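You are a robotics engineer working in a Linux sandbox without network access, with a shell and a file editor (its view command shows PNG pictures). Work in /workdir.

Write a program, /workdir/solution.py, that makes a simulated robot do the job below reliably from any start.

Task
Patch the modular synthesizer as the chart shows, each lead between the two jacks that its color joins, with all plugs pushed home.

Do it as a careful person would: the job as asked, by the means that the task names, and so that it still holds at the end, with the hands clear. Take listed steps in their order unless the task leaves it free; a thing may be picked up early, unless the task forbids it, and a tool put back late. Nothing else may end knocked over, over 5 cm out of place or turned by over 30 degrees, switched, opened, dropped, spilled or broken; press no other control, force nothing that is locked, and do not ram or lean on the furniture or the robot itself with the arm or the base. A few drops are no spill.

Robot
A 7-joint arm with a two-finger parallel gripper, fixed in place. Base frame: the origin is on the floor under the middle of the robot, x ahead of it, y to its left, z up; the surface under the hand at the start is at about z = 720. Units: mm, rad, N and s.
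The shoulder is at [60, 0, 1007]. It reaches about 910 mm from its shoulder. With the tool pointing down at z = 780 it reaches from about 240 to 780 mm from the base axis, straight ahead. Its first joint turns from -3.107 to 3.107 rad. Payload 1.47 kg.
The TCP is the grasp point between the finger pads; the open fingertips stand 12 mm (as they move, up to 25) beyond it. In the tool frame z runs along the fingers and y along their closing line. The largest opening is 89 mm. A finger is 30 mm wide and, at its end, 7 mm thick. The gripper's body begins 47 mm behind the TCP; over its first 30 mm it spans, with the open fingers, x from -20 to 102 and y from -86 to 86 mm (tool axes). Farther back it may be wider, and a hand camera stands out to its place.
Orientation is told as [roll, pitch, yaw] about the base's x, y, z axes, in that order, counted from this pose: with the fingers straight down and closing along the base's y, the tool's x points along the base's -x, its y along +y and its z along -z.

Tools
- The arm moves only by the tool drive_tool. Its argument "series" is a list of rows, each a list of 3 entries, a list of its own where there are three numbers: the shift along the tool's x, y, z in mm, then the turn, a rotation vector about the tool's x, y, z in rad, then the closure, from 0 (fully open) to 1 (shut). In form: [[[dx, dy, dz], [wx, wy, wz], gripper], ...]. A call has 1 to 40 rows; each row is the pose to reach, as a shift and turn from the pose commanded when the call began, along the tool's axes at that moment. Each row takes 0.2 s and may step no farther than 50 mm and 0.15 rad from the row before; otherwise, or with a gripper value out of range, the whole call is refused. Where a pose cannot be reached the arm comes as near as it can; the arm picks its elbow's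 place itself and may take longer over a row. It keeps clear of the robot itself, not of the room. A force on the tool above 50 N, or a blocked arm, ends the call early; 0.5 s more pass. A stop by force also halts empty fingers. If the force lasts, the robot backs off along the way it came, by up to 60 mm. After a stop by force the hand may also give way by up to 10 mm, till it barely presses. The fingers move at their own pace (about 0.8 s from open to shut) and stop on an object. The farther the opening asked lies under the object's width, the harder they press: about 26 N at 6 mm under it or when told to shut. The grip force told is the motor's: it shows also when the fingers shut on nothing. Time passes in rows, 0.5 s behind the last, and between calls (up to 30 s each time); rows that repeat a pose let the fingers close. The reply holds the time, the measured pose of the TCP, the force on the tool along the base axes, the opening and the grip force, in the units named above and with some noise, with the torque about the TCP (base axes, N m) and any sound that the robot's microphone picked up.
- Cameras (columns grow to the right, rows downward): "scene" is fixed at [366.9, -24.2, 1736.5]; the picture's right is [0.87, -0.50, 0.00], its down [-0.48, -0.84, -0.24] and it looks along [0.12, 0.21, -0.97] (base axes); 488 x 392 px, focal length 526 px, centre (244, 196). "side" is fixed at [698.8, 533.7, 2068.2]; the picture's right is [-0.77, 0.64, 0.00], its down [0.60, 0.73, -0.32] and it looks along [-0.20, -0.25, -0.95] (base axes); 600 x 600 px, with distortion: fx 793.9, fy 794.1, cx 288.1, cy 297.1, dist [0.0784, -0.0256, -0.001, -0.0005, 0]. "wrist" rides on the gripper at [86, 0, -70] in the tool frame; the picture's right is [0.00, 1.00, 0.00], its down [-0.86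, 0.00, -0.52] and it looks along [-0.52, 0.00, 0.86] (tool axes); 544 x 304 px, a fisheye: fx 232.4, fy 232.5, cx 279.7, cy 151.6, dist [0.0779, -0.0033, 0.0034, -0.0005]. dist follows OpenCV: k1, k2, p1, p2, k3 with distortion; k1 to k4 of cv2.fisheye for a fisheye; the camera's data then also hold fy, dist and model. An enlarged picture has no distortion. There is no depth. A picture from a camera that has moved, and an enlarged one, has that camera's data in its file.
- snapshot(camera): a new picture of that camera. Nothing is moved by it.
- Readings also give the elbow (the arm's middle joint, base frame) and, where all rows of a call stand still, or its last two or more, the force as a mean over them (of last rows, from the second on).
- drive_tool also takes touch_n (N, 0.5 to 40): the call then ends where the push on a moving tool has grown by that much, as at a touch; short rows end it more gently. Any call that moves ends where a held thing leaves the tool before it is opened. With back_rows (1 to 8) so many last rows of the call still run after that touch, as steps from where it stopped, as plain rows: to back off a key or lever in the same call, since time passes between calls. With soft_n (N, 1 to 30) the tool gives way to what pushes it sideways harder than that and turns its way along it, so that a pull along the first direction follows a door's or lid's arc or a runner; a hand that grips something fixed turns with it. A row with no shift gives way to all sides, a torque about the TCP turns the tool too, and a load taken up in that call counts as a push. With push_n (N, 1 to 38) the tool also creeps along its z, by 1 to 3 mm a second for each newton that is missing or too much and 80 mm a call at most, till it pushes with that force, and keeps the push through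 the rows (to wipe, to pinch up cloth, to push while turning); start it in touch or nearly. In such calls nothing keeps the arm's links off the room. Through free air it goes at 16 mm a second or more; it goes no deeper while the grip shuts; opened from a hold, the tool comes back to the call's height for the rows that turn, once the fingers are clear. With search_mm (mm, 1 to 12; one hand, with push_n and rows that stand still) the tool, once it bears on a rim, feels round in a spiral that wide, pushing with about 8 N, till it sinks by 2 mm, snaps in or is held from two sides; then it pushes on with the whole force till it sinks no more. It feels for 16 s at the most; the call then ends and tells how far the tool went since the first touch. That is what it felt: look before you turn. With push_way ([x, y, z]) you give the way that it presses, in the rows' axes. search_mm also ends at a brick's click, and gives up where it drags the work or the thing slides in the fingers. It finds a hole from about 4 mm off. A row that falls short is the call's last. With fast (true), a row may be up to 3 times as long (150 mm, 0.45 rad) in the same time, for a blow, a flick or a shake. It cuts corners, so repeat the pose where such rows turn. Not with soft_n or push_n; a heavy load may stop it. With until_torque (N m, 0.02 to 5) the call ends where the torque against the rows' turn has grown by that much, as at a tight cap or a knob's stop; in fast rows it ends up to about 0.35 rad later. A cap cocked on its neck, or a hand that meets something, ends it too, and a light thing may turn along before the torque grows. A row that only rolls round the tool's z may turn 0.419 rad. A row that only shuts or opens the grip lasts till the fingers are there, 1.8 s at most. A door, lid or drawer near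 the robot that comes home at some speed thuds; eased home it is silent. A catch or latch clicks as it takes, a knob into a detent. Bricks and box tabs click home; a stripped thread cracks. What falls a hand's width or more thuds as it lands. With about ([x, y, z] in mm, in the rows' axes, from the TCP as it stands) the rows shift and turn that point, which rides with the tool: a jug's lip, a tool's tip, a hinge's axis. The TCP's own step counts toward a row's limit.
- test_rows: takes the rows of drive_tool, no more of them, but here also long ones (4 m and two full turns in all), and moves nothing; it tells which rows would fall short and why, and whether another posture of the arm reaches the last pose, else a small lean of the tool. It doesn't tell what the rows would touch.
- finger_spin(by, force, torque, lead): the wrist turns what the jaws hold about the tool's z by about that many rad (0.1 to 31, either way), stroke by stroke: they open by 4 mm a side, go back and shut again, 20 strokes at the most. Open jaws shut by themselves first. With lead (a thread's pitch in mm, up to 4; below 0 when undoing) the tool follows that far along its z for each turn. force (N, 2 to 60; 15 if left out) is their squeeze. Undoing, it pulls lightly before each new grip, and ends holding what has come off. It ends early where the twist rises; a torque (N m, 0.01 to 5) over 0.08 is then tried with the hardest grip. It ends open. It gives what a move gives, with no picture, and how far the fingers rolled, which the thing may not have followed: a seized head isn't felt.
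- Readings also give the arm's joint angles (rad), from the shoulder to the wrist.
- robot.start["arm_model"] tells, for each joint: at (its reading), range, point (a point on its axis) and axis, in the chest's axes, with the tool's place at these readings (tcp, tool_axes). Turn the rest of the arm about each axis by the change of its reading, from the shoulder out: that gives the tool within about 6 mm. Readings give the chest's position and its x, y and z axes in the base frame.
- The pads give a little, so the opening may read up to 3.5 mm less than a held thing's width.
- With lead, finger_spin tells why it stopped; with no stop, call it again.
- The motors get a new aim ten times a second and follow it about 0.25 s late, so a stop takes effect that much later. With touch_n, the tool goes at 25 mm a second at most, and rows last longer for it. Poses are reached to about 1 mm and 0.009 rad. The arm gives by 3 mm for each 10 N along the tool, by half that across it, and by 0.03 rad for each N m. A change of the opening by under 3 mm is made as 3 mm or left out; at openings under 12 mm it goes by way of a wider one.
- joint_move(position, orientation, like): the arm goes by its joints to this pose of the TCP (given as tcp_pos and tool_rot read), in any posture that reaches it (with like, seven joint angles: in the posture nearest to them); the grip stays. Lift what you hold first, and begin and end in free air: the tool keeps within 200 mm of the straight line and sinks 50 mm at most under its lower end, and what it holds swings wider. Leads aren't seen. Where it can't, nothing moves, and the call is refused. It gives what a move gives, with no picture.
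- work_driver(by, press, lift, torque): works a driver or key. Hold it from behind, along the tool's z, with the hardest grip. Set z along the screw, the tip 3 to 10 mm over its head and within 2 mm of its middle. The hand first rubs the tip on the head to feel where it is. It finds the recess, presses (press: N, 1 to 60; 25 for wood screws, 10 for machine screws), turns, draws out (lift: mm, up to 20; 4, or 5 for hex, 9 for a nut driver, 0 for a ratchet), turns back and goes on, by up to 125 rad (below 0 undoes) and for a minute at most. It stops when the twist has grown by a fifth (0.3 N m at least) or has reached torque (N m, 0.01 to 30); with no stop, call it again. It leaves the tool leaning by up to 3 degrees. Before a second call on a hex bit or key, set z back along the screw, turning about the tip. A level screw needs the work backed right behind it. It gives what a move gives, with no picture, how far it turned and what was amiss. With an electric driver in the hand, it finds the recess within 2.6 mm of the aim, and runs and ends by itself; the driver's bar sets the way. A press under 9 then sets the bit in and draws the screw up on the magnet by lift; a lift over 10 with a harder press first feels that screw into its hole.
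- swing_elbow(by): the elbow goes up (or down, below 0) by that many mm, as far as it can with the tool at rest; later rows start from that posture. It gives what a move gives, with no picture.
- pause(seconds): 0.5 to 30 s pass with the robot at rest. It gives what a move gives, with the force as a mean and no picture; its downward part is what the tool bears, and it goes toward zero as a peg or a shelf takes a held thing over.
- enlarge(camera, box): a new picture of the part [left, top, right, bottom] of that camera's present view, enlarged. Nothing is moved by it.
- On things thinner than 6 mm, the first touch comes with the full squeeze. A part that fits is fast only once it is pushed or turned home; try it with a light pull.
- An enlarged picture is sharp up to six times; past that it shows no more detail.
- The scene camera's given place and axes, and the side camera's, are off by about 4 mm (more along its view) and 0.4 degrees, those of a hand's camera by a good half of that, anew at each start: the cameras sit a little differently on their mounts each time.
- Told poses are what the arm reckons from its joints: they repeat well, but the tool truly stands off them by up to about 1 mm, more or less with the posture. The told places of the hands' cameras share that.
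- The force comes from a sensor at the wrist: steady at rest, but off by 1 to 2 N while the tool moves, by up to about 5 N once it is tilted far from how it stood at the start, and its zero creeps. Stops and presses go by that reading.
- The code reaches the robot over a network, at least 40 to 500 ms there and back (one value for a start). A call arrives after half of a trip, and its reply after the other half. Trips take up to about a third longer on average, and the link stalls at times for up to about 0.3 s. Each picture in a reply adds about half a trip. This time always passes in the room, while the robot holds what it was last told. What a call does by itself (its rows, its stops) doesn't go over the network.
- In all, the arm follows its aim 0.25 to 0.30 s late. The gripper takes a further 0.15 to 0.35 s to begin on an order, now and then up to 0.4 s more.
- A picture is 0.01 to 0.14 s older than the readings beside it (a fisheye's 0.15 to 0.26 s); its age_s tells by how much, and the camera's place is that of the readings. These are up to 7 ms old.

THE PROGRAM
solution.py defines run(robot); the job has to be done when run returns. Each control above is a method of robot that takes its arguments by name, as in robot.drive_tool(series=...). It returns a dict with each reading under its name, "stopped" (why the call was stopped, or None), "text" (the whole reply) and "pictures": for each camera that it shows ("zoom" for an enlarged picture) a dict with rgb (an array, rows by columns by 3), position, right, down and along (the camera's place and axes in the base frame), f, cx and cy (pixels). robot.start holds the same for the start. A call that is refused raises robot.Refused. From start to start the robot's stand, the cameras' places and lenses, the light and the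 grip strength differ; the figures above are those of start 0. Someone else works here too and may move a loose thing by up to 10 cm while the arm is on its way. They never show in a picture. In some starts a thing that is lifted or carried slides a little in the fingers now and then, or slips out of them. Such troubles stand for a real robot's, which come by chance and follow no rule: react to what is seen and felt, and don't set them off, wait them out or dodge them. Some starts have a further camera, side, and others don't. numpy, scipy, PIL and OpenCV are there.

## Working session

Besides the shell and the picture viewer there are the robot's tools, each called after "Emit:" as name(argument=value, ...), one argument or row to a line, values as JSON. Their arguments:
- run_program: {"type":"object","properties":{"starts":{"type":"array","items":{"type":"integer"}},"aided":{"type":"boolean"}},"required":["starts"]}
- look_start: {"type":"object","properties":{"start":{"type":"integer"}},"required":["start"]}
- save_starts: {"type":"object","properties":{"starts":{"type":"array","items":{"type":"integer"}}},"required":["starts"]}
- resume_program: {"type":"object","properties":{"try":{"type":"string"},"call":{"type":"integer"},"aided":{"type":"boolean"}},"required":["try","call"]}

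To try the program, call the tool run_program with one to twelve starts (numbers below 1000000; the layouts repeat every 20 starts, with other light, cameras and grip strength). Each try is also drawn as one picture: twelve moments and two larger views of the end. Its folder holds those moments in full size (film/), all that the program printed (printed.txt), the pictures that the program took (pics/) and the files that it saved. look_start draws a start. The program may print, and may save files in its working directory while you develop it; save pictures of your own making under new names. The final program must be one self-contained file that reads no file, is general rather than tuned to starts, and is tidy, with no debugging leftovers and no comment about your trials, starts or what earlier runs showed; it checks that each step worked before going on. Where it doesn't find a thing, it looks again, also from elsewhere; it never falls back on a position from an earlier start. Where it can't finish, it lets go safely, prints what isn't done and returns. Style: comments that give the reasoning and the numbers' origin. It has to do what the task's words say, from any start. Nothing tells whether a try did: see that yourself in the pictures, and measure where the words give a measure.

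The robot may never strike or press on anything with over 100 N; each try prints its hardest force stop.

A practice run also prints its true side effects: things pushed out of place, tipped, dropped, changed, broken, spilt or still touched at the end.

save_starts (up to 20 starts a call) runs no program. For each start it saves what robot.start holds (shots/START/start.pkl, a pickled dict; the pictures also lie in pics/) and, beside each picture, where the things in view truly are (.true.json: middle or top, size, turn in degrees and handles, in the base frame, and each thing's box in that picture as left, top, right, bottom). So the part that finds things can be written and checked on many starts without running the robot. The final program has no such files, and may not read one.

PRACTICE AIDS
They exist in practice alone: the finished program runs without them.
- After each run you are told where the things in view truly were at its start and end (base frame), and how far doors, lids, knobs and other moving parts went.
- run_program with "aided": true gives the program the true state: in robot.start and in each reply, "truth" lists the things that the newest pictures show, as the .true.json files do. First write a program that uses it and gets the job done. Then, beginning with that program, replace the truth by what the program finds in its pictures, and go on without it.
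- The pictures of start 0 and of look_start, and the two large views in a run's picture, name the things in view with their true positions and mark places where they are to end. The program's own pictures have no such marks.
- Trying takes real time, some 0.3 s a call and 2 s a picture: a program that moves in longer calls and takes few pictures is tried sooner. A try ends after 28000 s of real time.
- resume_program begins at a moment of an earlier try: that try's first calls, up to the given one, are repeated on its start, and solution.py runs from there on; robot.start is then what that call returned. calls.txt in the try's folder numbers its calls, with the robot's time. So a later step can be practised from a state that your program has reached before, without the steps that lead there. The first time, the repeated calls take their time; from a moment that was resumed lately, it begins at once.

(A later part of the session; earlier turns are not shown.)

```bash
cd /workdir && cat src/d_see.py
```

```text
# ---------------------------------------------------------------- colours and the chart

HUES = {'red': 4.0, 'yellow': 47.0, 'green': 131.0, 'blue': 219.0}      # degrees
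COLOURS = (*HUES, 'white')


def colour_mask(rgb, colour, white_from):
    """Where a picture has a lead's colour. White is what is pale and brighter than white_from."""
    hue, saturation, value = np.moveaxis(cv2.cvtColor(rgb, cv2.COLOR_RGB2HSV), -1, 0)
    if colour == 'white':
        mask = (saturation < 0.22) & (value > white_from)
    else:                            # the leads' saturation is over 0.45, the bench's under 0.25
        mask = (np.abs((hue - HUES[colour] + 180) % 360 - 180) < 22) & (saturation > 0.33) & (value > 20)
    return mask.astype(np.uint8)


def chart_sheet(case):
    """The plane in which the chart stands: behind the case, leaning back by 30 degrees."""
    return Sheet(case.to_base([0.0, 216.0, 68.0]), case.axes[:, 0],
                 case.axes @ [0.0, np.sin(30 * DEG), np.cos(30 * DEG)], (330, 190), 1.5)


def read_chart(view, case):
    """{colour: its two jacks}, or None. The chart draws each jack as a disc of its lead's colour."""
    sheet = chart_sheet(case)
    rgb, seen = view.sample(sheet.points), view.sees(sheet.points)
    if not seen.any():
        return None
    paper = np.percentile(rgb.mean(2)[seen], 95)

    def share(mask, inner, outer):
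        """How much of the ring between two radii round each cell the mask covers."""
        reach = int(outer / sheet.cell)
        radius = sheet.cell * np.hypot(*np.mgrid[-reach:reach + 1, -reach:reach + 1])
        ring = ((radius >= inner) & (radius <= outer)).astype(np.float32)
        return cv2.filter2D(mask.astype(np.float32), -1, ring / ring.sum())

    # The discs are 22 mm wide, on dark grey; the legend's squares and the room are not.
    dark_grey = seen & (rgb.max(2) < 0.7 * paper) & (np.ptp(rgb, axis=2) < 0.2 * rgb.max(2))
    on_drawing = share(dark_grey, 14, 19) > 0.55
    discs = []
    for colour in COLOURS:
        cover = share(colour_mask(rgb, colour, 0.8 * paper) & seen, 0, 9.5) * on_drawing
        for _ in range(2):
            row, col = np.unravel_index(cover.argmax(), cover.shape)
            if cover[row, col] < 0.5:                    # a drawn cord alone covers a third
                return None
            discs.append((row * sheet.cell, col * sheet.cell, colour))
            cv2.circle(cover, (int(col), int(row)), int(25 / sheet.cell), 0, -1)
    discs.sort()
    rows = [sorted(half, key=lambda disc: disc[1]) for half in (discs[:5], discs[5:])]
    across = np.array([[disc[1] for disc in row] for row in rows])
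    pitch = np.diff(across).mean()
    if np.abs(np.diff(across) - pitch).max() > 0.3 * pitch or np.abs(across[0] - across[1]).max() > 0.4 * pitch:
        return None
    return {colour: [(col, row) for col, row in JACKS if rows[row][col][2] == colour] for colour in COLOURS}


# ---------------------------------------------------------------- plugs that lie about

class Plug(namedtuple('Plug', 'middle axis')):
    """The middle of a plug's barrel and the direction of its pin."""

    def along(self, distance):
        return self.middle + np.multiply.outer(distance, self.axis)

    @property
    def tip(self):
        return self.along(BARREL_LENGTH / 2 + PIN_LENGTH)


def silhouette(plug, eye):
    """Points on the outline of the barrel as seen from eye, and the outward direction at each."""
    ahead = (eye - plug.middle) @ plug.axis
    abeam = eye - plug.along(ahead)
    near, across = unit(abeam), unit(np.cross(plug.axis, abeam))
    graze = np.arccos(BARREL_RADIUS / np.linalg.norm(abeam))
    points, normals = [], []
    for side in (-1, 1):
        radial = np.cos(graze) * near + side * np.sin(graze) * across
        for station in np.linspace(-13, 14, 10):
            points.append(plug.along(station) + BARREL_RADIUS * radial)
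            normals.append(radial)
    for end, rounding in ((1, 0.1), (-1, 1.2)):          # the rim at the boot is rounded
        # Of an end that faces the eye the far rim shows, but not behind the pin or the boot.
        facing = end * ahead > BARREL_LENGTH / 2
        for angle in np.array([40, 47, 54, 61, 68] if facing else [5, 18, 31, 44, 57]) * DEG:
            for side in (-1, 1):
                radial = (-1 if facing else 1) * np.cos(angle) * near + side * np.sin(angle) * across
                point = plug.along(end * (BARREL_LENGTH / 2 - rounding)) + (BARREL_RADIUS - rounding) * radial
                normal = unit(np.cross(point - eye, np.cross(plug.axis, radial)))
                normal *= np.sign(normal @ (radial + end * plug.axis))
                points.append(point + rounding * normal)
                normals.append(normal)
    return np.array(points), np.array(normals)


def likeness(rgb, colour):
    """A measure that falls from a barrel to whatever is behind it, and mixes as light does."""
    if colour == 'white':
        return rgb.mean(-1)
    return rgb @ np.cos((HUES[colour] - np.array([0, 120, 240])) * DEG)


def fit_plug(view, colour, plug, expected, hidden=None):
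    """Fits a barrel to the edges round a guess. Gives the plug and the share of edges that agree.

    One picture tells little about range and slope, so expected(plug) lists what is known
    besides: (derivative by shift and turn, error, standard deviation). hidden(points)
    tells which points of the outline cannot be seen.
    """
    for reach in (3.0, 2.0, 1.2, 0.8):
        points, normals = silhouette(plug, view.position)
        if hidden:
            shown = ~hidden(points)
            points, normals = points[shown], normals[shown]
        offsets = np.arange(-reach - 0.4, reach + 0.45, 0.1)
        tangents = unit(np.cross(normals, points - view.position))
        lines = points[:, None] + offsets[:, None] * normals[:, None]
        profiles = np.mean([likeness(view.sample(lines + slide * tangents[:, None]), colour)
                            for slide in (-0.4, 0.0, 0.4)], 0)
        fall = np.maximum(-np.gradient(gaussian_filter1d(profiles, 1.5, axis=1), axis=1), 0)[:, 2:-2] + 1e-6
        peak = fall.max(1, keepdims=True)
        near_peak = np.abs(np.arange(fall.shape[1]) - fall.argmax(1)[:, None]) < 5
        weights = np.maximum(fall - 0.6 * peak, 0) * near_peak
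        edges = weights @ offsets[2:-2] / weights.sum(1)
        clear = peak[:, 0] > 0.15 * np.median(peak)
        slopes = np.hstack([normals, np.cross(points - plug.middle, normals)])
        known = [*expected(plug), (np.r_[0, 0, 0, plug.axis], 0.0, 0.01)]
        step = np.zeros(6)
        for tolerance in reach * np.array([1.0, 0.5, 0.25, 0.25]):
            weight = clear / np.sqrt(1 + ((edges - slopes @ step) / tolerance) ** 2) / 0.2
            step = np.linalg.lstsq(np.vstack([slopes * weight[:, None], [d / sd for d, _, sd in known]]),
                                   np.r_[edges * weight, [-error / sd for _, error, sd in known]], rcond=None)[0]
        plug = Plug(plug.middle + step[:3], turn(step[3:]) @ plug.axis)
    return plug, np.mean(clear & (np.abs(edges - slopes @ step) < 0.35))


def lying_at(z):
    """What to expect of a plug on a level surface; it may lie on a cord or lean on an edge."""
    return lambda plug: [(np.r_[UP, 0, 0, 0], plug.middle[2] - z, 4.0),
                         (np.r_[0, 0, 0, np.cross(plug.axis, UP)], plug.axis[2], 0.1)]


def pin_evidence(view, plug, colour):
    """Above zero where the pin is at the end that plug says: the other has a black boot and a cord."""
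    across = unit(np.cross(plug.axis, view.position - plug.middle))
    near = np.cross(across, plug.axis)

    def patch(end, first, last, radius, half_width):
        """The side that faces the camera, from first to last beyond an end of the barrel."""
        centres = plug.along(end * (BARREL_LENGTH / 2 + np.linspace(first, last, 8))) + radius * near
        return view.sample(centres[:, None] + np.outer(np.linspace(-half_width, half_width, 13), across))

    barrel = likeness(patch(1, -24, -8, 6.5, 3), colour).mean()
    shine, cord = [], []
    for end in (1, -1):
        shine.append(np.sort(patch(end, 3, 8.5, 3.2, 2.2).mean((1, 2)))[:4].mean())
        # A cord has the barrel's colour over 3 mm of its width; a pin's glint is narrower.
        cord.append(np.clip(np.sort(likeness(patch(end, 12, 17, 2, 3), colour))[:, -6].mean() / barrel, 0, 1))
    return np.log((shine[0] + 5) / (shine[1] + 5)) + 1.5 * (cord[1] - cord[0])


def find_plugs(view, colour, sheet):
    """The plugs of a colour that lie at about a level sheet's height."""
    rgb, seen = view.sample(sheet.points), view.sees(sheet.points)
    if not seen.any():
        return []
    ground = np.median(rgb.max(2)[seen])
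    whole = cv2.erode(seen.astype(np.uint8), sheet.disc(3), borderValue=0)
    plugs = []
    for white_from in ground * np.array([1.35, 1.6, 1.15, 2.1] if colour == 'white' else [0]):
        # Opening drops the cords (4 mm) and leaves the barrels (14 mm).
        mask = cv2.morphologyEx(colour_mask(rgb, colour, white_from) * seen, cv2.MORPH_OPEN, sheet.disc(5.5))
        mask &= cv2.dilate(cv2.morphologyEx(mask, cv2.MORPH_OPEN, sheet.disc(9.5)), sheet.disc(3))
        for contour in cv2.findContours(mask, cv2.RETR_EXTERNAL, cv2.CHAIN_APPROX_NONE)[0]:
            middle, size, angle = cv2.minAreaRect(contour)
            width, length = np.sort(size) * sheet.cell
            if not (10.5 < width < 23 and 19 < length < 50 and 1.3 < length / width < 3.3
                    and cv2.contourArea(contour) > 0.75 * size[0] * size[1]
                    and whole[contour[:, 0, 1], contour[:, 0, 0]].all()):
                continue
            angle = angle * DEG + (90 * DEG if size[0] < size[1] else 0)
            plug = Plug(sheet.place(middle), np.cos(angle) * sheet.ex + np.sin(angle) * sheet.ey)
            evidence = pin_evidence(view, plug, colour)
            plug, agreed = fit_plug(view, colour, plug._replace(axis=np.copysign(1, evidence) * plug.axis),
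                                    lying_at(sheet.centre[2]))
            if (agreed > 0.6 and pin_evidence(view, plug, colour) > 0.4
                    and all(np.linalg.norm(other.middle - plug.middle) > 10 for other in plugs)):
                plugs.append(plug)
    return plugs


def swung_plug(angle, x=0.4, z=13.5):
    """A plug in tool axes, at this angle from the tool's z. It turns about a point near its front."""
    axis = np.array([np.sin(angle), 0.0, np.cos(angle)])
    return Plug(np.array([x, 0.0, z]) - 10 * axis, axis)


def held_plug(view, colour, origin, axes):
    """How the swung plug sits in the tool, whose pose is given; None where its boot is not seen.

    The camera looks along the plane in which the plug turns, so the angle shows only in how
    the boot and the barrel are foreshortened.
    """
    eye = (view.position - origin) @ axes

    def sights(plug):
        """The directions of the barrel's front rim and of the boot's two ends."""
        near = np.cross([0, 1, 0], plug.axis)
        rays = plug.along(np.array(HELD_STATIONS)) + np.outer([6.8, 6.2, 4.5, 3.0], near) - eye
        front, rim, base, end = np.arctan2(-rays[:, 0], rays[:, 2])
        return np.array([front, max(rim, base), end])            # the rear rim may hide the boot's base

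    step = 0.04 * DEG
    usual = sights(swung_plug(SWUNG_ANGLE))
    angles = np.arange(usual[0] - 9 * DEG, usual[2] + 7 * DEG, step)
    line = eye * [1, 0, 1] + 112 * np.column_stack([-np.sin(angles), 0 * angles, np.cos(angles)])

    def rise(offsets, measure):
        rgb = view.sample(origin + (line[:, None] + np.outer(offsets, [0, 1, 0])) @ axes.T)
        return np.gradient(gaussian_filter1d(measure(rgb).mean(1), 2.5))

    def edge(slope, near, within):
        peak = np.argmax(np.where(np.abs(angles - near) < within, slope, -np.inf))
        weights = np.maximum(slope - 0.5 * slope[peak], 0) * (np.abs(angles - angles[peak]) < 4.5 * step) + 1e-12
        return weights @ angles / weights.sum()

    # The boot is a black stretch of about the usual length between the barrel and the cord.
    middle = rise(np.linspace(-1.2, 1.2, 7), MEASURE)
    length = round((usual[2] - usual[1]) / step)
    both = np.minimum(-middle[:-length], maximum_filter1d(middle, 45)[length:])
    both[np.abs(angles[:-length] - usual[1]) > 6 * DEG] = 0
    if both.max() < FLOOR:
        return None
    rear = edge(-middle, angles[both.argmax()], 0.4 * DEG)
    coloured = rise(np.linspace(-2.5, 2.5, 9), lambda rgb: likeness(rgb, colour) / (rgb.mean(-1) + 10))
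    seen = np.array([edge(coloured, rear + usual[0] - usual[1], 1.3 * DEG), rear,
                     edge(middle, rear + usual[2] - usual[1], 0.9 * DEG)])

    held_plug.last = seen, sights

    def errors(v):
        miss = sights(swung_plug(*v)) - seen
        slide = swung_plug(v[0]).axis[::2]
        moved = v[1:] - swung_plug(SWUNG_ANGLE).along(10.0)[::2]
        # Standard deviations: of a white front rim, which is faint, and of the rest, as measured.
        return [miss[1] / (0.2 * DEG), (miss[2] - miss[1]) / (SD[0] * DEG),
                (miss[0] - miss[1]) / ((SD[3] if colour == 'white' else SD[1]) * DEG),
                (v[0] - SWUNG_ANGLE) / (SD[2] * DEG), moved @ slide / 2.0, moved @ [slide[1], -slide[0]] / 0.7]

    return swung_plug(*least_squares(errors, [SWUNG_ANGLE, 0.4, 13.5], loss='soft_l1', x_scale=[0.03, 1, 1]).x)


HELD_STATIONS = [16, -16.2, -16.2, -26.2]
SD = [0.05, 0.12, 3, 50]
MEASURE = lambda rgb: np.log(rgb.max(-1) + 8)
FLOOR = 0.01
```

```bash
cd /workdir && cat src/e_plan.py src/f_job.py
```

```text
# ---------------------------------------------------------------- grasps and room

# A lying plug has to end upright, but the arm cannot reach it with a flat hand. So it is taken
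# from above near its pin, and its boot is lowered on the case's edge: that swings it pin-down
# between the pads.
PICK_OPENING = 25.0                  # over 5 mm of play on each side of a barrel
PICK_AHEAD = 13.0                    # the fingers' middle, ahead of the barrel's
FINGER_END = np.array([0.0, 0.0, FINGERTIP])
SWING_LEAN = -20 * DEG               # keeps the swung pin 10 mm over the mat
SWUNG_ANGLE = 25.5 * DEG             # from the tool's z: there the boot slips past the edge
CRUISE = 200.0                       # TCP over the panel; a cord that stands up arches nearly as high
CARRY = 135.0                        # with a plug: lower, so that its cord drags the other plug less


def slab(xs, half_width, z):
    """Points across the hand at one place along the tool's z."""
    return [(x, y, z) for x in np.linspace(*xs, 4) for y in np.linspace(-half_width, half_width, 2 + int(half_width / 9))]


def finger_outline(z):
    """How far a finger or its link stands outside the pad's face, as the hand's camera shows it."""
    return np.interp(z, [-45, -37, -25, -15, 7, 10], [44, 29, 17, 17, 12, 7])


# Fingers and links, the camera and the wrist, in tool axes, with the jaws at PICK_OPENING.
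HAND_POINTS = np.vstack(
    [slab((-15, 15) if z > -15 else (-20, 20), PICK_OPENING / 2 + finger_outline(z), z) for z in np.arange(25, -80, -6)]
    + [slab((20, 102), 30, z) for z in (-58, -80, -100)]
    + [slab((-46, 46), 46, z) for z in np.arange(-80, -261, -20)])


def grasp_of(plug):
    """The grasp from above, with the camera on the pin's side and the fingertips on the ground."""
    return Pose.putting(FINGER_END, plug.along(PICK_AHEAD) - BARREL_RADIUS * UP, bearing(plug.axis), 0.0)


def swing_pose(case, end, y):
    """The fingertips 8 mm over an end of the case, and 2.5 mm outside it."""
    return Pose.putting(FINGER_END + [-FINGER_HALF_WIDTH - 2.5, 0.0, 8.0], case.to_base([end * 157.0, y, -1.0]),
                        bearing(end * case.axes[:, 0]), SWING_LEAN)


def winding(pose):
    """About how far the last joint is turned from the middle of its range."""
    return wrap(pose.yaw - wrist_bearing(pose))


def cord_bend(poses, anchor):
    """How far the cord is wound round the hand after these poses, from a pick at the first.

    It leaves the jaws on the side away from the camera and has to get to the anchor.
    """
    exits = [winding(pose) + wrist_bearing(pose) + np.pi for pose in poses]
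    bearings = np.unwrap([bearing(anchor - pose.p) for pose in poses])
    return wrap(exits[0] - bearings[0]) + (exits[-1] - exits[0]) - (bearings[-1] - bearings[0])


def gap_to_plugs(case, pose, jacks, height):
    """The least distance from the hand to what stands this high in these jacks."""
    points = case.to_local(pose.p + HAND_POINTS @ pose.axes.T)
    points[:, 2] = np.maximum(points[:, 2] - height, 0)
    return min([np.linalg.norm(points - JACKS[key], axis=1).min() - BARREL_RADIUS for key in jacks], default=np.inf)


def gap_to_furniture(case, pose):
    """The least distance from the hand to the case, to its row of knobs or to the chart."""
    x, y, z = case.to_local(pose.p + HAND_POINTS @ pose.axes.T).T
    before_chart = (216 - y) * np.cos(30 * DEG) + (z - 68) * np.sin(30 * DEG)
    outside = ([np.abs(x) - CASE_HALF[0], np.abs(y) - CASE_HALF[1], z],
               [np.abs(x) - 125, np.abs(y - 38) - 9, z - 10],
               [np.abs(x) - 220, before_chart, z - 205])
    return np.linalg.norm(np.maximum(outside, 0), axis=1).min()


# ---------------------------------------------------------------- the job

class Job:
    def __init__(self, robot):
        self.robot = robot
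        self.hand = Hand(robot)
        self.case = self.panel = self.patch = None
        self.loose = {colour: [] for colour in COLOURS}      # where lying plugs were last seen
        self.filled = {}                                     # jack: colour of the plug in it

    @property
    def resting_z(self):
        """The height of the axis of a plug that lies on the mat."""
        return self.case.origin[2] - MAT_DEPTH + BARREL_RADIUS

    # ---- getting about

    def route(self, pose, height=CRUISE):
        """Stops that lead to a pose over everything that stands on the bench."""
        here, cruise = self.hand.pose, self.case.origin[2] + height
        return [here.at_height(max(here.p[2], cruise)), pose.at_height(max(pose.p[2], cruise)), pose]

    def tidy_posture(self):
        """Brings the elbow back over the shoulder; long series of turns let it wander."""
        place = self.case.to_base([0.0, -120.0, 220.0])
        yaw = bearing(place - SHOULDER)
        orientation = Rotation.from_matrix(Pose(place, yaw, 0.0).axes @ TOOL_AT_ZERO).as_euler('xyz')
        self.hand.move(self.route(self.hand.pose)[0])
        try:
            self.hand.note(self.robot.joint_move(position=place.tolist(), orientation=orientation.tolist(),
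                                                 like=[yaw, 0.0, 0.0, 1.8, 0.0, 1.5, 0.0]))
        except self.robot.Refused:
            self.hand.move(*self.route(Pose(place, yaw, 0.0)))

    def look(self, point, radius, distance, swing=0.0, lean=-15 * DEG):
        """An enlarged picture of a point's surroundings, or None where the arm cannot get it."""
        for extra in (0.0, -20 * DEG, 20 * DEG):
            pose = viewing_pose(point, distance, bearing(point - SHOULDER) + swing, lean + extra)
            if gap_to_furniture(self.case, pose) > 25 and self.hand.can_reach(*self.route(pose)):
                self.hand.move(*self.route(pose))
                return self.hand.zoom(point, radius)
        return None

    # ---- the survey

    def survey(self):
        self.case = find_case([View(p) for p in self.robot.start['pictures'].values()], TABLE_Z + PANEL_HEIGHT)
        if self.case is None:
            raise Trouble('the synthesizer was not found')
        self.hand.grip(PICK_OPENING)
        self.tidy_posture()
        sightings = []
        for swing, lean in ((-135, 25), (-70, 0), (0, -20), (70, 0), (135, 25)):
            view = self.look(self.case.to_base([0.0, -12.0, 0.0]), 135, 240, swing * DEG, lean * DEG)
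            seen = sight_jacks(view, self.case, 16) if view else {}
            if len(seen) >= 4:
                sightings.append((view, seen))
                self.case, self.hand.mount, misfit = calibrate(sightings, self.case)
        if len(sightings) < 3 or misfit > 1.0:
            raise Trouble('the jacks could not be measured')
        self.panel = PanelMap([view.remounted(self.hand.mount) for view, _ in sightings], self.case)
        for swing, lean in ((0, -50), (25, -35), (-25, -35)):
            view = self.look(chart_sheet(self.case).centre, 240, 400, swing * DEG, lean * DEG)
            self.patch = view and read_chart(view, self.case)
            if self.patch:
                break
        else:
            raise Trouble('the chart could not be read')
        for x, y in ((-270.0, -80.0), (270.0, -80.0), (0.0, -140.0)):
            self.look_over(self.case.to_base([x, y, BARREL_RADIUS - MAT_DEPTH]))

    def look_at_case(self):
        """Measures the case anew: it stands loose on the mat."""
        self.robot.label = 'overview'
        view = self.look(self.case.to_base([0.0, -10.0, 0.0]), 240, 340)
        case = view and self.panel.locate(view, self.case, 115, np.arange(-12, 13, 3) * DEG)
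        if case is None:
            raise Trouble('the synthesizer is not where it stood')
        print('case moved', np.round(self.case.to_local(case.origin)[:2], 1), round((case.yaw - self.case.yaw) / DEG, 1))
        self.case = case

    def look_over(self, point, swing=0.0):
        """Renews the list of lying plugs round a point."""
        view = self.look(point, 165, 340, swing)
        if view is None:
            return
        sheet = level_sheet(point, self.case.yaw, (240, 240), 1.0)
        for colour in COLOURS:
            found = [plug for plug in find_plugs(view, colour, sheet) if not self.is_in_jack(view, plug)]
            unseen = [plug for plug in self.loose[colour] if not view.sees_round(plug.middle, 32)
                      and all(np.linalg.norm(plug.middle - other.middle) > 12 for other in found)]
            self.loose[colour] = (found + unseen)[:2 - list(self.filled.values()).count(colour)]
        print('loose', *[f"{c[0]}({','.join(str(int(v)) for v in self.case.to_local(p.middle))};{round(wrap(bearing(p.axis) - self.case.yaw) / DEG)})" for c, l in self.loose.items() for p in l])

    def is_in_jack(self, view, plug):
        sight = unit(plug.middle - view.position)
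        return any(np.linalg.norm(np.cross(self.case.jack(key) + BARREL_LENGTH / 2 * UP - view.position, sight)) < 12
                   for key in self.filled)

    # ---- taking a plug

    def close_look(self, colour, plug):
        """The plug as it is seen now, from just over it."""
        view = self.hand.zoom(plug.middle, 55)
        found = find_plugs(view, colour, level_sheet(plug.middle, bearing(plug.axis), (60, 45), 0.5))
        found = [other for other in found if np.linalg.norm(other.middle - plug.middle) < 20 and other.axis @ plug.axis > 0.9]
        if not found:
            raise Trouble(f'the {colour} plug is no longer where it lay')
        seen = min(found, key=lambda other: np.linalg.norm(other.middle - plug.middle))
        print('close', np.round(self.case.to_local(seen.middle), 1), round(wrap(bearing(seen.axis) - self.case.yaw) / DEG, 1), round(seen.axis[2] / DEG, 1))
        if abs(seen.middle[2] - self.resting_z) < 6:         # as near as its size in a picture tells
            sight = seen.middle - view.position
            seen = Plug(seen.middle + sight * (self.resting_z - seen.middle[2]) / sight[2], level(bearing(seen.axis)))
        return seen

    def pick_up(self, colour, plug):
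        """Looks again from over the plug, feels for the ground beside it and shuts."""
        self.hand.move(*self.route(grasp_of(plug).moved(55 * UP - 20 * plug.axis), CARRY))
        grasp = grasp_of(self.close_look(colour, plug))
        if gap_to_furniture(self.case, grasp) < 2.5:
            raise Trouble(f'the {colour} plug lies too near the case')
        self.hand.move(grasp.moved(25 * UP), grasp.moved(7 * UP), step=15)
        self.hand.settle(grasp.moved(7 * UP), 1.0)
        self.hand.shift(-12 * UP, step=1.0, rest=0, touch_n=2.5)
        print('ground', round(self.hand.p[2] - grasp.p[2], 1))
        self.hand.shift(1.0 * UP)
        self.hand.grip(0)
        if abs(self.hand.width - 2 * BARREL_RADIUS) > 1.5:
            raise Trouble(f'the jaws shut to {self.hand.width} mm, which is not a barrel')
        self.dev('picked', colour)

    def swing_down(self, colour, anchor):
        """Swings the held plug pin-down on an end of the case. Tells how it then sits in the tool."""
        here = self.hand.pose
        start = min((swing_pose(self.case, end, -55.0) for end in (-1, 1)),
                    key=lambda pose: np.linalg.norm(pose.p - here.p) + 100 * abs(cord_bend([here, pose], anchor)))
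        over = start.moved(25 * UP)
        stops = [here.at_height(max(over.p[2], here.p[2] + 30)), over]
        if min(gap_to_plugs(self.case, pose, self.filled, 70) for pose in self.hand.path(stops, 20, 0.3)) < 5:
            stops = self.route(over, CARRY)
        self.hand.move(*stops, start, step=25)
        self.hand.settle(start, 0.7)
        # The boot pushes the arm out and up, so the way down slants in, and is then made good.
        x, _, z = start.axes.T
        self.hand.shift(16 * z, step=2.5, rest=0)
        self.hand.shift(28 * z - 4 * x, step=2.0)
        for turns_left in (3, 2, 1, 0):
            miss = (start.p + 40 * z - self.hand.p) @ start.axes
            print('miss', np.round(miss, 1), np.round(self.hand.force @ start.axes, 1))
            if turns_left == 0 or (abs(miss[0]) < 0.8 and miss[2] < 3):
                break
            self.hand.shift(np.clip(miss[0], -2, 2) * x + np.clip(miss[2] - 1.5, 0, 4) * z, step=1.5)
        self.hand.shift(10 * x, step=5, rest=0)
        self.hand.shift(-45 * z, step=15)
        self.dev('swung', colour)
        print('guess', round(21.5 + 1.25 * miss[2], 1))
        return swung_plug((21.5 + 1.25 * miss[2]) * DEG)

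    # ---- putting it in

    def insertion_yaw(self, held, key, trail, anchor, fall):
        """From which side to lean in: clear of the upright plugs, with the cord not wound round the hand.

        A lead's arch falls over to the side where the cord leaves the hand, which should be fall.
        """
        jack, lean = self.case.jack(key), np.arctan2(held.axis[0], held.axis[2])

        def deep(yaw):
            return Pose.putting(held.tip, jack - 20 * UP, yaw, lean)

        def cost(yaw):
            bend = abs(cord_bend([*trail, deep(yaw)], anchor))
            wish = bend if fall is None else abs(wrap(yaw + np.pi - bearing(fall))) + 3 * max(bend - 105 * DEG, 0)
            gaps = [gap_to_plugs(self.case, deep(yaw), self.filled, height) for height in (44, 80)]
            return wish / DEG + 1000 * (gaps[0] < 4) - min(gaps[1], 15) + 1000 * (abs(winding(deep(yaw))) > 166 * DEG)

        for yaw in sorted(self.case.yaw + np.arange(0, 360, 10) * DEG, key=cost):
            upright = Pose.putting(FINGER_END, jack + BARREL_LENGTH * UP, yaw, 0.0)
            if self.hand.can_reach(*self.route(deep(yaw)), upright):
                print('yaw', round(wrap(yaw - self.case.yaw) / DEG), 'bend', round(cord_bend([*trail, deep(yaw)], anchor) / DEG))
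                return yaw
        raise Trouble(f'jack {key} is out of reach')

    def insert(self, colour, key, held, yaw, fall):
        lean = np.arctan2(held.axis[0], held.axis[2])

        def over(height):
            return Pose.putting(held.tip, self.case.jack(key) + height * UP, yaw, lean)

        def depth(label):
            tip = self.hand.p + self.hand.axes @ held.tip - self.case.jack(key)
            print(label, np.round(tip @ turn(yaw * UP), 1), round(self.hand.pose.lean / DEG, 1))
            return -tip[2]

        # The hand turns early, while the cord is drawn out, and comes down from the side of the fall.
        raised, above, _ = self.route(over(25), CARRY)
        if fall is not None:
            above = above.moved(60 * fall + (CRUISE - CARRY) * UP)
        self.hand.move(raised, above._replace(p=(3 * raised.p + above.p) / 4), above, step=30)
        self.robot.label = 'above ' + colour
        case = self.panel.locate(self.hand.snapshot(), self.case, 12, np.arange(-2, 3, 2) * DEG)
        print('case', case and np.round(self.case.to_local(case.jack(key)) - JACKS[key], 1)[:2])
        self.case = case or self.case
        self.hand.move(over(60), over(25), step=20)
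        self.dev('hover', colour)
        self.hand.move(over(5), step=10)
        self.hand.settle(over(5), 0.7)
        self.hand.shift(-19 * UP, step=1.0, rest=0, touch_n=3)
        if depth('touch') < 8:
            self.hand.press(6, 1.0)
            if depth('soft') < 5:
                self.dev('touch', colour)
                self.hand.shift(np.zeros(3), rest=2, push_n=8, search_mm=7, push_way=(-UP @ self.hand.axes).tolist())
                if depth('search') < 5:
                    raise Trouble('no entry')
        for force in (8, 12, 16):
            self.hand.press(force, 1.6)
            if depth('deep') > 17:
                break
        self.hand.press(2, 0.8)
        shoulder = self.case.jack(key) + (PIN_LENGTH + BARREL_LENGTH - depth('in')) * UP
        self.dev('in', colour)
        self.hand.grip(PICK_OPENING)
        self.push_home(colour, key, shoulder, yaw)

    def push_home(self, colour, key, shoulder, yaw):
        """Shuts on the boot and presses on the barrel's shoulder: the pads' friction gives only 20 N."""
        for rise in (3, 8, 13):
            self.hand.move(Pose.putting(FINGER_END, shoulder + rise * UP, yaw, 0.0), step=10)
            self.hand.grip(0)
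            if self.hand.width < 11:
                break
            self.hand.grip(PICK_OPENING)
        self.dev('boot', colour)
        self.hand.heard = ''
        if 5 < self.hand.width < 11:
            for force in (8, 22, 30, 38):
                self.hand.press(force, 2.0)
                left = self.hand.p[2] - FINGERTIP - BARREL_LENGTH - self.case.origin[2]
                print('push', force, round(left, 1), self.hand.width, self.hand.heard)
                if 'snap' in self.hand.heard or not -5 < left < 16:
                    break
            self.hand.press(2, 1.6)
        self.hand.grip(PICK_OPENING)
        stop = self.hand.shift(70 * UP, step=5, rest=0, touch_n=4)
        print('leave', stop, self.hand.heard)
        self.dev('home', colour)
        if not self.hand.heard.strip().endswith('snap'):
            raise Trouble(f'the {colour} plug did not snap into jack {key}')
        self.filled[key] = colour

    # ---- the whole

    def find(self, colour):
        """The lying plugs of a colour, freshly seen."""
        wanted = 2 - list(self.filled.values()).count(colour)
        if self.loose[colour]:
            self.look_over(np.mean([plug.middle for plug in self.loose[colour]], 0))
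        for x, y in ((0.0, -140.0), (-270.0, -80.0), (270.0, -80.0)):
            if len(self.loose[colour]) >= wanted:
                break
            self.look_over(self.case.to_base([x, y, BARREL_RADIUS - MAT_DEPTH]))
        if not self.loose[colour]:
            raise Trouble(f'no loose {colour} plug is in sight')
        return self.loose[colour]

    def plug_one(self, colour):
        self.tidy_posture()
        self.look_at_case()
        # The inner plug goes first, and to the farther jack if the cord allows: that leaves it untwisted.
        plugs = sorted(self.find(colour), key=lambda p: (gap_to_furniture(self.case, grasp_of(p)) < 2.5,
                                                         np.linalg.norm(p.middle - self.case.origin)))
        plug, other = plugs[0], plugs[-1]
        free = sorted((k for k in self.patch[colour] if k not in self.filled),
                      key=lambda k: np.linalg.norm(self.case.jack(k) - other.middle))
        key = free[-1] if np.linalg.norm(self.case.jack(free[-1]) - other.middle) < 350 else free[0]
        anchor, fall = other.along(-80.0), None
        if len(free) == 1:
            anchor = self.case.jack(next(k for k in self.patch[colour] if k != key))
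            fall = unit(np.cross(UP, anchor - self.case.jack(key)))
            fall *= np.sign(fall @ self.case.axes[:, 1]) or 1
        print('=====', colour, key)
        self.pick_up(colour, plug)
        self.loose[colour] = [p for p in self.loose[colour] if p is not plug]
        trail = [self.hand.pose]
        held = self.swing_down(colour, anchor)
        trail.append(self.hand.pose)
        self.insert(colour, key, held, self.insertion_yaw(held, key, trail, anchor, fall), fall)

    def order(self):
        """From the back to the front and from left to right, so that the arches fall behind the work."""
        def rank(colour):
            x, y, _ = np.mean([JACKS[key] for key in self.patch[colour]], 0)
            return -y, x

        return sorted(COLOURS, key=rank)
```

```bash
cd /workdir && cat src/dev.py e1.py b.sh o.sh o2.sh dl.py
```

```text
import pickle, time, traceback, builtins, sys
_out=None
def print(*a,**k):
    global _out
    if _out is None: _out=open('out.txt','w')
    builtins.print(*a,file=_out); _out.flush()
np.set_printoptions(precision=2,suppress=True,linewidth=200)
class Spy:
    """dev only: logs calls"""
    def __init__(s, robot):
        s._r=robot; s.start=robot.start; s.Refused=robot.Refused; s.n=0; s.log=[]; s.lastp=None; s.job=None; s.label=None
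    def __getattr__(s,name):
        f=getattr(s._r,name)
        def g(**k):
            s.n+=1
            try: r=f(**k)
            except s.Refused as e:
                print(f'   #{s.n} {name} REFUSED {e}'); raise
            s.last=r
            if name in('snapshot','enlarge'):
                s.log.append((s.n,name,k,r['pictures'],dict(s.lastp or {},truth=r.get('truth'),label=s.label or sys._getframe(2).f_code.co_name))); s.label=None
                print(f'   #{s.n} {name} pic{len(s.log)-1} {sys._getframe(2).f_code.co_name}')
            elif name=='test_rows':
                print(f"   #{s.n} test {str(r.get('would fall short'))[:150]}")
            else:
                s.lastp={a:b for a,b in r.items() if a not in('pictures','text')}
                p=np.array(r['tcp_pos'])
                if s.job is not None and s.job.case is not None: p=s.job.case.to_local(p)
                print(f"   #{s.n} {sys._getframe(1).f_code.co_name} n={len(k.get('series',[]))} {({a:b for a,b in k.items() if a not in ('series','position','orientation','like')} or '')} t={r['t']} p={np.round(p,1)} F={np.round(r.get('mean force',r['wrist_force']),1)} w={r['grip_width']} q={np.round(r['joint angles'],1)} {r.get('heard','')} {(r['stopped'] or '')[:70]}")
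            return r
        return g
def run(robot):
    spy=Spy(robot)
    try: body(spy)
    except Exception:
        print(traceback.format_exc()); builtins.print(traceback.format_exc()[-300:])
    finally:
        pickle.dump(spy.log,open('log.pkl','wb'))
        if spy.job is not None and spy.job.case is not None: pickle.dump((tuple(spy.job.case),spy.job.hand.mount),open('cal.pkl','wb'))

def _dev(job,label,colour):
    hand=job.hand; robot=job.robot
    robot.label=label+' '+colour; job.true_held=None
    hand.zoom(hand.p+hand.axes@[3,0,14],47)
    for t in robot.last.get('truth',[]):
        if colour in t['name'] and 'plug' in t['name']:
            m=(np.array(t['centre'])-hand.p)@hand.axes
            if label in('home','boot'):
                if np.hypot(*m[:2])<30: print('T',label,t['centre'][2],t['tilt'])
            elif np.linalg.norm(m)<40:
                lean=hand.pose.lean/DEG
                ang=min((lean+t['tilt'],lean-t['tilt']),key=lambda a:abs(a-job.guess)) if label!='picked' else 90
                if label=='swung': ang=lean+t['tilt']
                job.guess=ang
                print(f"T {label} ({m[0]:.1f},{m[2]:.1f}) {ang:.0f}")
                ax=np.array([np.sin(ang*DEG),0,np.cos(ang*DEG)])
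                job.true_held=Plug(m*[1,0,1]-10*ax,ax)
Job.dev=_dev; Job.guess=23
def body(robot):
    job=Job(robot); robot.job=job
    job.survey()
    for colour in job.order():
        for _ in range(2):
            try: job.plug_one(colour)
            except Trouble as t:
                print('TROUBLE',t)
                if job.hand.closure>0.95:
                    job.hand.shift(60*UP)
                    job.hand.move(*job.route(Pose(job.case.to_base([0,-150,30]),job.hand.pose.yaw,0),CARRY))
                job.hand.grip(PICK_OPENING)
                break
    job.tidy_posture(); job.look_at_case()
#!/bin/bash
# b.sh [experiment]: dev build
cd /workdir; cat src/[a-z]_*.py src/dev.py ${1:-e1.py} > solution.py; python3 -m py_compile solution.py
#!/bin/bash
# o.sh run: the digest of a run (no call lines, except stops by force)
d=$(ls -d /workdir/runs/$1 2>/dev/null || ls -d /workdir/runs/$1* | head -1)
grep -v -e '^   #' -e '^  File' -e '^    ' $d/out.txt | cut -c1-${2:-200}
grep -e 'limit' -e 'left the' -e REFUSED -e blocked $d/out.txt | grep '^   #' | cut -c1-220
#!/bin/bash
# o2.sh run [starts]: one line per plug
r=$1; shift
for d in $(ls -d /workdir/runs/${r}_start*); do
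 s=${d##*start}; if [ -n "$1" ] && [[ ! " $* " =~ " $s " ]]; then continue; fi
 echo "--- $s"; /workdir/o.sh ${r}_start$s 170 | grep -v -e ^loose -e ^case | tr '\n' '|' | sed 's/=====/\n==/g; s/  */ /g; s/\[ /[/g; s/ \]/]/g'; echo; done
import glob,pickle,sys
for f in sorted(glob.glob('/workdir/src/[a-z]_*.py')): exec(compile(open(f).read(),f,'exec'))
from mk import mont
def pics(run):
    log=pickle.load(open(rdir(run)+'/log.pkl','rb'))
    return [dict(list(l[3].values())[0],n=l[0],reading=l[4]) for l in log]
def show(ims,nc,sc=1,names=None,out='/workdir/v/a.png'):
    ims=[np.clip(i,0,255).astype(np.uint8) for i in ims]
    ims=[(np.dstack([i]*3) if i.ndim==2 else i[...,::-1]).copy() for i in ims]
    ims=[cv2.resize(i,None,fx=sc,fy=sc,interpolation=cv2.INTER_AREA if sc<1 else cv2.INTER_CUBIC) for i in ims]
    cv2.imwrite(out,mont(ims,nc,[str(n) for n in (names or range(len(ims)))]))
np.set_printoptions(precision=2,suppress=True,linewidth=200)

def load(run):
    d=rdir(run)
    c,m=pickle.load(open(d+'/cal.pkl','rb'))
    P=pics(run)
    return Case(*c),[View(p,m,p['reading']['grip_width']) for p in P]
def tool(v):
    r=v.picture['reading']; return np.array(r['tcp_pos']),Rotation.from_euler('xyz',r['tool_rot']).as_matrix()@TOOL_AT_ZERO

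def rdir(run): return sorted(glob.glob(f'/workdir/runs/{run}*'),key=len)[0]
```

```bash
cd /workdir && ls runs | tail -30; ls runs/025_start0; ./o2.sh 025 0 9 | cut -c1-1200
```

```text
013_start6
014_start0
014_start2
014_start3
015_start0
016_start0
017_start0
018_start0
019_start0
020_start0
021_start0
021_start2
022_start0
022_start1
022_start2
022_start4
022_start5
022_start9
023_start0
023_start1
023_start2
024_start0
024_start1
024_start2
025_start0
025_start1
025_start2
025_start4
025_start5
025_start9
cal.pkl
calls.txt
film
film.png
log.pkl
out.txt
pics
printed.txt
solution.py
--- 0

== red (1, 1)|close [-307.6 -109.6 -43.4] -89.9 -0.9|ground -0.8|T picked (-3.3,19.1) 90|miss [-1.2 -4.7 2.5] [8. 3.4 -10.4]|miss [0.7 0.3 -5.3] [5.4 0.2 -1.4]|T swung (0.3,13.1) 25|guess 14.9|yaw -110 bend -117|T hover (0.3,13.4) 25|touch [-0.9 0.3 -1.8] 14.9|soft [-0.9 0.2 -1.9] 14.6|T touch (0.4,13.5) 25|search [-7.4 0.1 -8.3] 15.7|deep [-7.6 0.2 -8.3] 16.0|deep [-7.5 0.1 -8.3] 15.9|deep [-7.5 0.2 -8.3] 15.8|in [-7.2 0.1 -8.3] 15.4|T in (0.4,13.1) 26|T boot 810.0 6|push 8 22.9 7.6 |leave None |T home 809.0 9|TROUBLE the red plug did not snap into jack (1, 1)|
== yellow (2, 1)|close [307.2 -107.6 -44.] -89.9 -1.3|ground -0.9|T picked (-2.2,18.8) 90|miss [-2.2 4.4 3.7] [6.9 -2. -10.3]|miss [0.3 -0.3 -4.9] [7.5 -0.2 -0.9]|T swung (1.1,13.5) 26|guess 15.4|yaw -80 bend 106|T hover (-0.1,13.5) 26|touch [-0.5 0.9 -1.8] 15.5|soft [-0.6 0.8 -1.8] 15.3|T touch (-0.2,13.7) 26|search [-8.1 -0.4 -7.6] 16.5|deep [-8.1 -0.6 -7.6] 16.5|deep [-8.2 -0.6 -7.7] 16.5|deep [-8.1 -0.6 -7.7] 16.5|in [-8.2 -0.6 -7.7] 16.4|T in (-0.2,12.9) 29|T boot 787.0 90|leave None |T home 787.0 90|TROUBLE the yellow plug did not snap into jack (2, 1)|
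== green (3, 1)|close [-212.1 -108.9 -43.8] -90.0 -1.4|ground -0.6|T picked (-2.3,19.2) 90|miss [-1.2 -3.6 1.9] [6.7 3. -8.9]|miss [0.2 0.3 -4.3] [6. 0.2 -1.9]|T swung (-0.0,13.3) 27|guess 16.1|yaw -130 bend -137|T hover (0.2,13.7) 26|touch [0.2 -0.5 -1.7] 16.1|soft [0.1 -0.5 -1.7] 16.1|T touch (0.2,13.8) 27|search [-6.9 -0. -7.8] 16.6|deep [-6.9 -0.1 -7.7] 16.8|deep [-6.8 -0.1 -7.7] 16.8|deep [-7. -0.1 -7.8] 17.1|in [-6.9 -0.1 -7.8] 17.2|T in (0.2,12.6) 27|T boot 809.0 8|push 8 22.1 8.0 |leave None |T home 807.0 2|TROUBLE the green plug did not snap into jack (3, 1)|
== white (4, 1)|close [-94.3 -113.8 -42.2] 179.9 0.5|ground -0.9|T picked (-2.9,18.9) 90|miss [-1.3 -3.8 3.5] [7.2 3.2 -10.1]|miss [0.7 0.7 -5.6] [5.8 -0.5 -1.4]|T swung (-0.0,12.7) 24|guess 14.5|yaw 50 bend -3|T hover (0.4,12.8) 25|touch [-0.5 -0.1 -2.] 14.6|soft [-0.4 -0.1 -2.] 14.4|T touch (0.7,12.3) 24|search [-6.4 -0.6 -8.1] 14.7|deep [-6.3 -0.6 -8.1] 15.1|deep [-6.3 -0.6 -8.2] 15.3|deep [-6.3 -0.6 -8.2] 15.3|in [-6.1 -0.7 -8.1] 15.3|T in (1.1,13.1) 24|T boot 809.0 9|push 8 21.5 8.0 |leave None |T home 807.0 1|TROUBLE the white plug did not snap into jack (4, 1)|
== blue (2, 0)|close [212.1 -108.4 -43.2] -89.9 -1.3|ground -1.0|T picked (-2.2,18.8) 90|miss [-2.1 3.8 2.8] [7.1 -1.4 -9.6]|miss [-0.6 0.9 -3.1] [8.1 -1.2 -1.4]|T swung (0.1,13.1) 29|guess 17.6|yaw -90 bend 88|T hover (-0.5,13.5) 29|touch [0.2 0.1 -1.5] 17.6|soft [-0. 0.2 -1.5] 17.4|T touch (-0.4,14.2) 28|search [-7.5 -0.7 -7.4] 18.4|deep [-7.7 -0.7 -7.4] 18.6|deep [-7.6 -0.6 -7.4] 18.5|deep [-7.5 -0.7 -7.4] 18.4|in [-7.2 -0.8 -7.5] 17.7|T in (-0.1,13.1) 31|T boot 809.0 8|push 8 21.8 8.4 |leave None |T home 808.0 6|TROUBLE the blue plug did not snap into jack (2, 0)| #81 shift n=9 {'push_n': 2, 'soft_n': 1, 'push_way': [0.004999979166692708,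 0.001999973666735683, 0.9999855000517083]} t=125.6 p=[-58.6 10. 79.1] F=[0. 0.2 6.6] w=7.2 q=[0.8 0.3 -0.1 2. 0. 0.8 -2.9] stoppe|
--- 9

== red (1, 1)|close [-307. -108.6 -43.4] -90.0 -0.7|ground -0.3|T picked (-2.8,19.4) 90|miss [-2.1 -4.3 3.4] [8.6 1.2 -11.9]|miss [-0.2 -0.6 -4.5] [7.5 0.1 -2.7]|T swung (-1.4,13.5) 26|guess 15.8|yaw -110 bend -117|T hover (-0.2,13.6) 26|touch [-0. -0.5 -1.5] 15.6|soft [-0.1 -0.6 -1.5] 15.8|T touch (-0.2,13.8) 26|search [-6.5 -0.8 -7.5] 16.4|deep [-6.6 -0.8 -7.5] 16.5|deep [-6.5 -0.8 -7.5] 16.4|deep [-6.5 -0.8 -7.5] 16.4|in [-6.3 -0.8 -7.5] 16.1|T in (-0.9,13.9) 27|T boot 787.0 90|leave None |T home 787.0 90|TROUBLE the red plug did not snap into jack (1, 1)|
== yellow (2, 1)|close [307.8 -108.8 -43.9] -90.0 -1.1|ground -0.4|T picked (-3.7,19.2) 90|miss [-2.8 4.5 4.3] [8.2 -1.9 -11.3]|miss [0.2 0.3 -4.9] [7.8 -0.4 -1.3]|T swung (-1.4,13.0) 23|guess 15.4|yaw -80 bend 106|T hover (-0.7,13.6) 24|touch [0.6 0.4 -1.3] 15.2|soft [0.1 0.6 -1.3] 15.2|T touch (-1.2,13.2) 23|search [-5. -0.7 -8.3] 16.6|deep [-4.8 -0.6 -8.3] 16.6|deep [-5. -0.6 -8.3] 16.7|deep [-4.8 -0.7 -8.4] 16.5|in [-4.6 -0.7 -8.3] 16.2|T in (-0.9,13.1) 23|T boot 811.0 6|push 8 21.7 8.1 |leave None |T home 828.0 29|TROUBLE the yellow plug did not snap into jack (2, 1)|
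== green (3, 1)|close [-211.9 -108.8 -44.5] -90.0 -1.2|ground -0.3|T picked (-4.1,19.5) 90|miss [-2.5 -4. 1.9] [8.5 3.1 -10.2]|miss [-0.3 0.7 -5.3] [8.3 0.1 -1.1]|T swung (-1.6,13.2) 23|guess 14.9|yaw -120 bend -127|T hover (-2.0,13.4) 23|touch [-0.1 0.1 -1.3] 14.9|soft [-0.1 0. -1.3] 14.7|T touch (-1.5,13.2) 24|search [-4.4 -0.7 -8.3] 16.3|deep [-4.4 -0.7 -8.3] 16.3|deep [-4.4 -0.6 -8.4] 16.5|deep [-4.5 -0.6 -8.5] 16.7|in [-4.4 -0.7 -8.5] 16.6|T in (-1.9,13.2) 24|T boot 788.0 81|leave None |T home 788.0 81|TROUBLE the green plug did not snap into jack (3, 1)|
== white (4, 1)|close [-94.6 -113.9 -43.2] 179.8 0.6|ground -0.5|T picked (-3.5,19.3) 90|miss [-1.5 -5. 3.7] [9.1 2.9 -12.5]|miss [0.7 -0.1 -5.5] [7.5 1.1 -1.8]|T swung (-0.8,13.6) 23|guess 14.7|yaw 50 bend -3|T hover (-0.0,13.1) 22|touch [-0. 0.7 -1.4] 14.9|soft [-0.2 0.7 -1.5] 14.7|T touch (-0.5,12.7) 23|search [-3.5 -0.2 -8.3] 15.9|deep [-3.4 -0.2 -8.4] 15.7|deep [-3.3 -0.1 -8.4] 15.6|deep [-3.3 -0.1 -8.5] 15.7|in [-3.3 -0.1 -8.5] 15.7|T in (-0.1,12.7) 23|T boot 807.0 1|push 8 14.5 7.0 |push 22 2.6 7.0 snap|leave None snap|T home 786.0 1|
== white (3, 0)|close [-93.6 -165.3 -42.9] -151.3 -0.7|ground -0.3|T picked (-4.5,19.2) 90|miss [-1.7 -4.7 3.1] [9.5 2.2 -11.5]|miss [0.5 0.3 -4.8] [8.1 0.2 -2.2]|T swung (-1.4,13.1) 23|guess 15.5|yaw -120 bend 20|T hover (-0.7,13.6) 22|touch [-0.3 0.4 -1.5] 15.6|soft [-2.7 -0.2 -2.8] 16.1|T touch (-1.5,13.7) 23|search [-4. -0.4 -9.3] 16.6|deep [-4. -0.3 -9.5] 16.9|deep [-4. -0.4 -9.7] 17.1|deep [-4.1 -0.6 -9.7] 17.4|in [-4. -0.6 -9.8] 17.1|T in (-1.2,12.7) 22|T boot 807.0 3|push 8 21.6 7.8 |leave None |T home 806.0 1|TROUBLE the white plug did not snap into jack (3, 0)|
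== blue (2, 0)|close [212.6 -108.6 -43.4] -90.0 -1.4|ground -0.5|T picked (-3.3,19.1) 90|miss [-3. 5.2 4.8] [8.5 -1.5 -13.7]|miss [0.1 1.8 -5.8] [7.9 -1. -2.2]|T swung (-0.2,13.5) 24|guess 14.3|yaw -80 bend 98|T hover (-0.6,13.1) 23|touch [0.7 -0.3 -1.4] 14.1|soft [0.6 -0.3 -1.3] 14.3|T touch (-1.1,13.1) 23|search [-5.6 -0.1 -8.4] 15.8|deep [-5.6 -0.2 -8.5] 15.9|deep [-5.7 -0.3 -8.5] 15.9|deep [-5.5 -0.3 -8.7] 15.7|in [-5.2 -0.3 -8.6] 15.1|T in (-0.6,13.7) 22|T boot 835.0 12|leave None |T home 908.0 16|TROUBLE the blue plug did not snap into jack (2, 0)|
```

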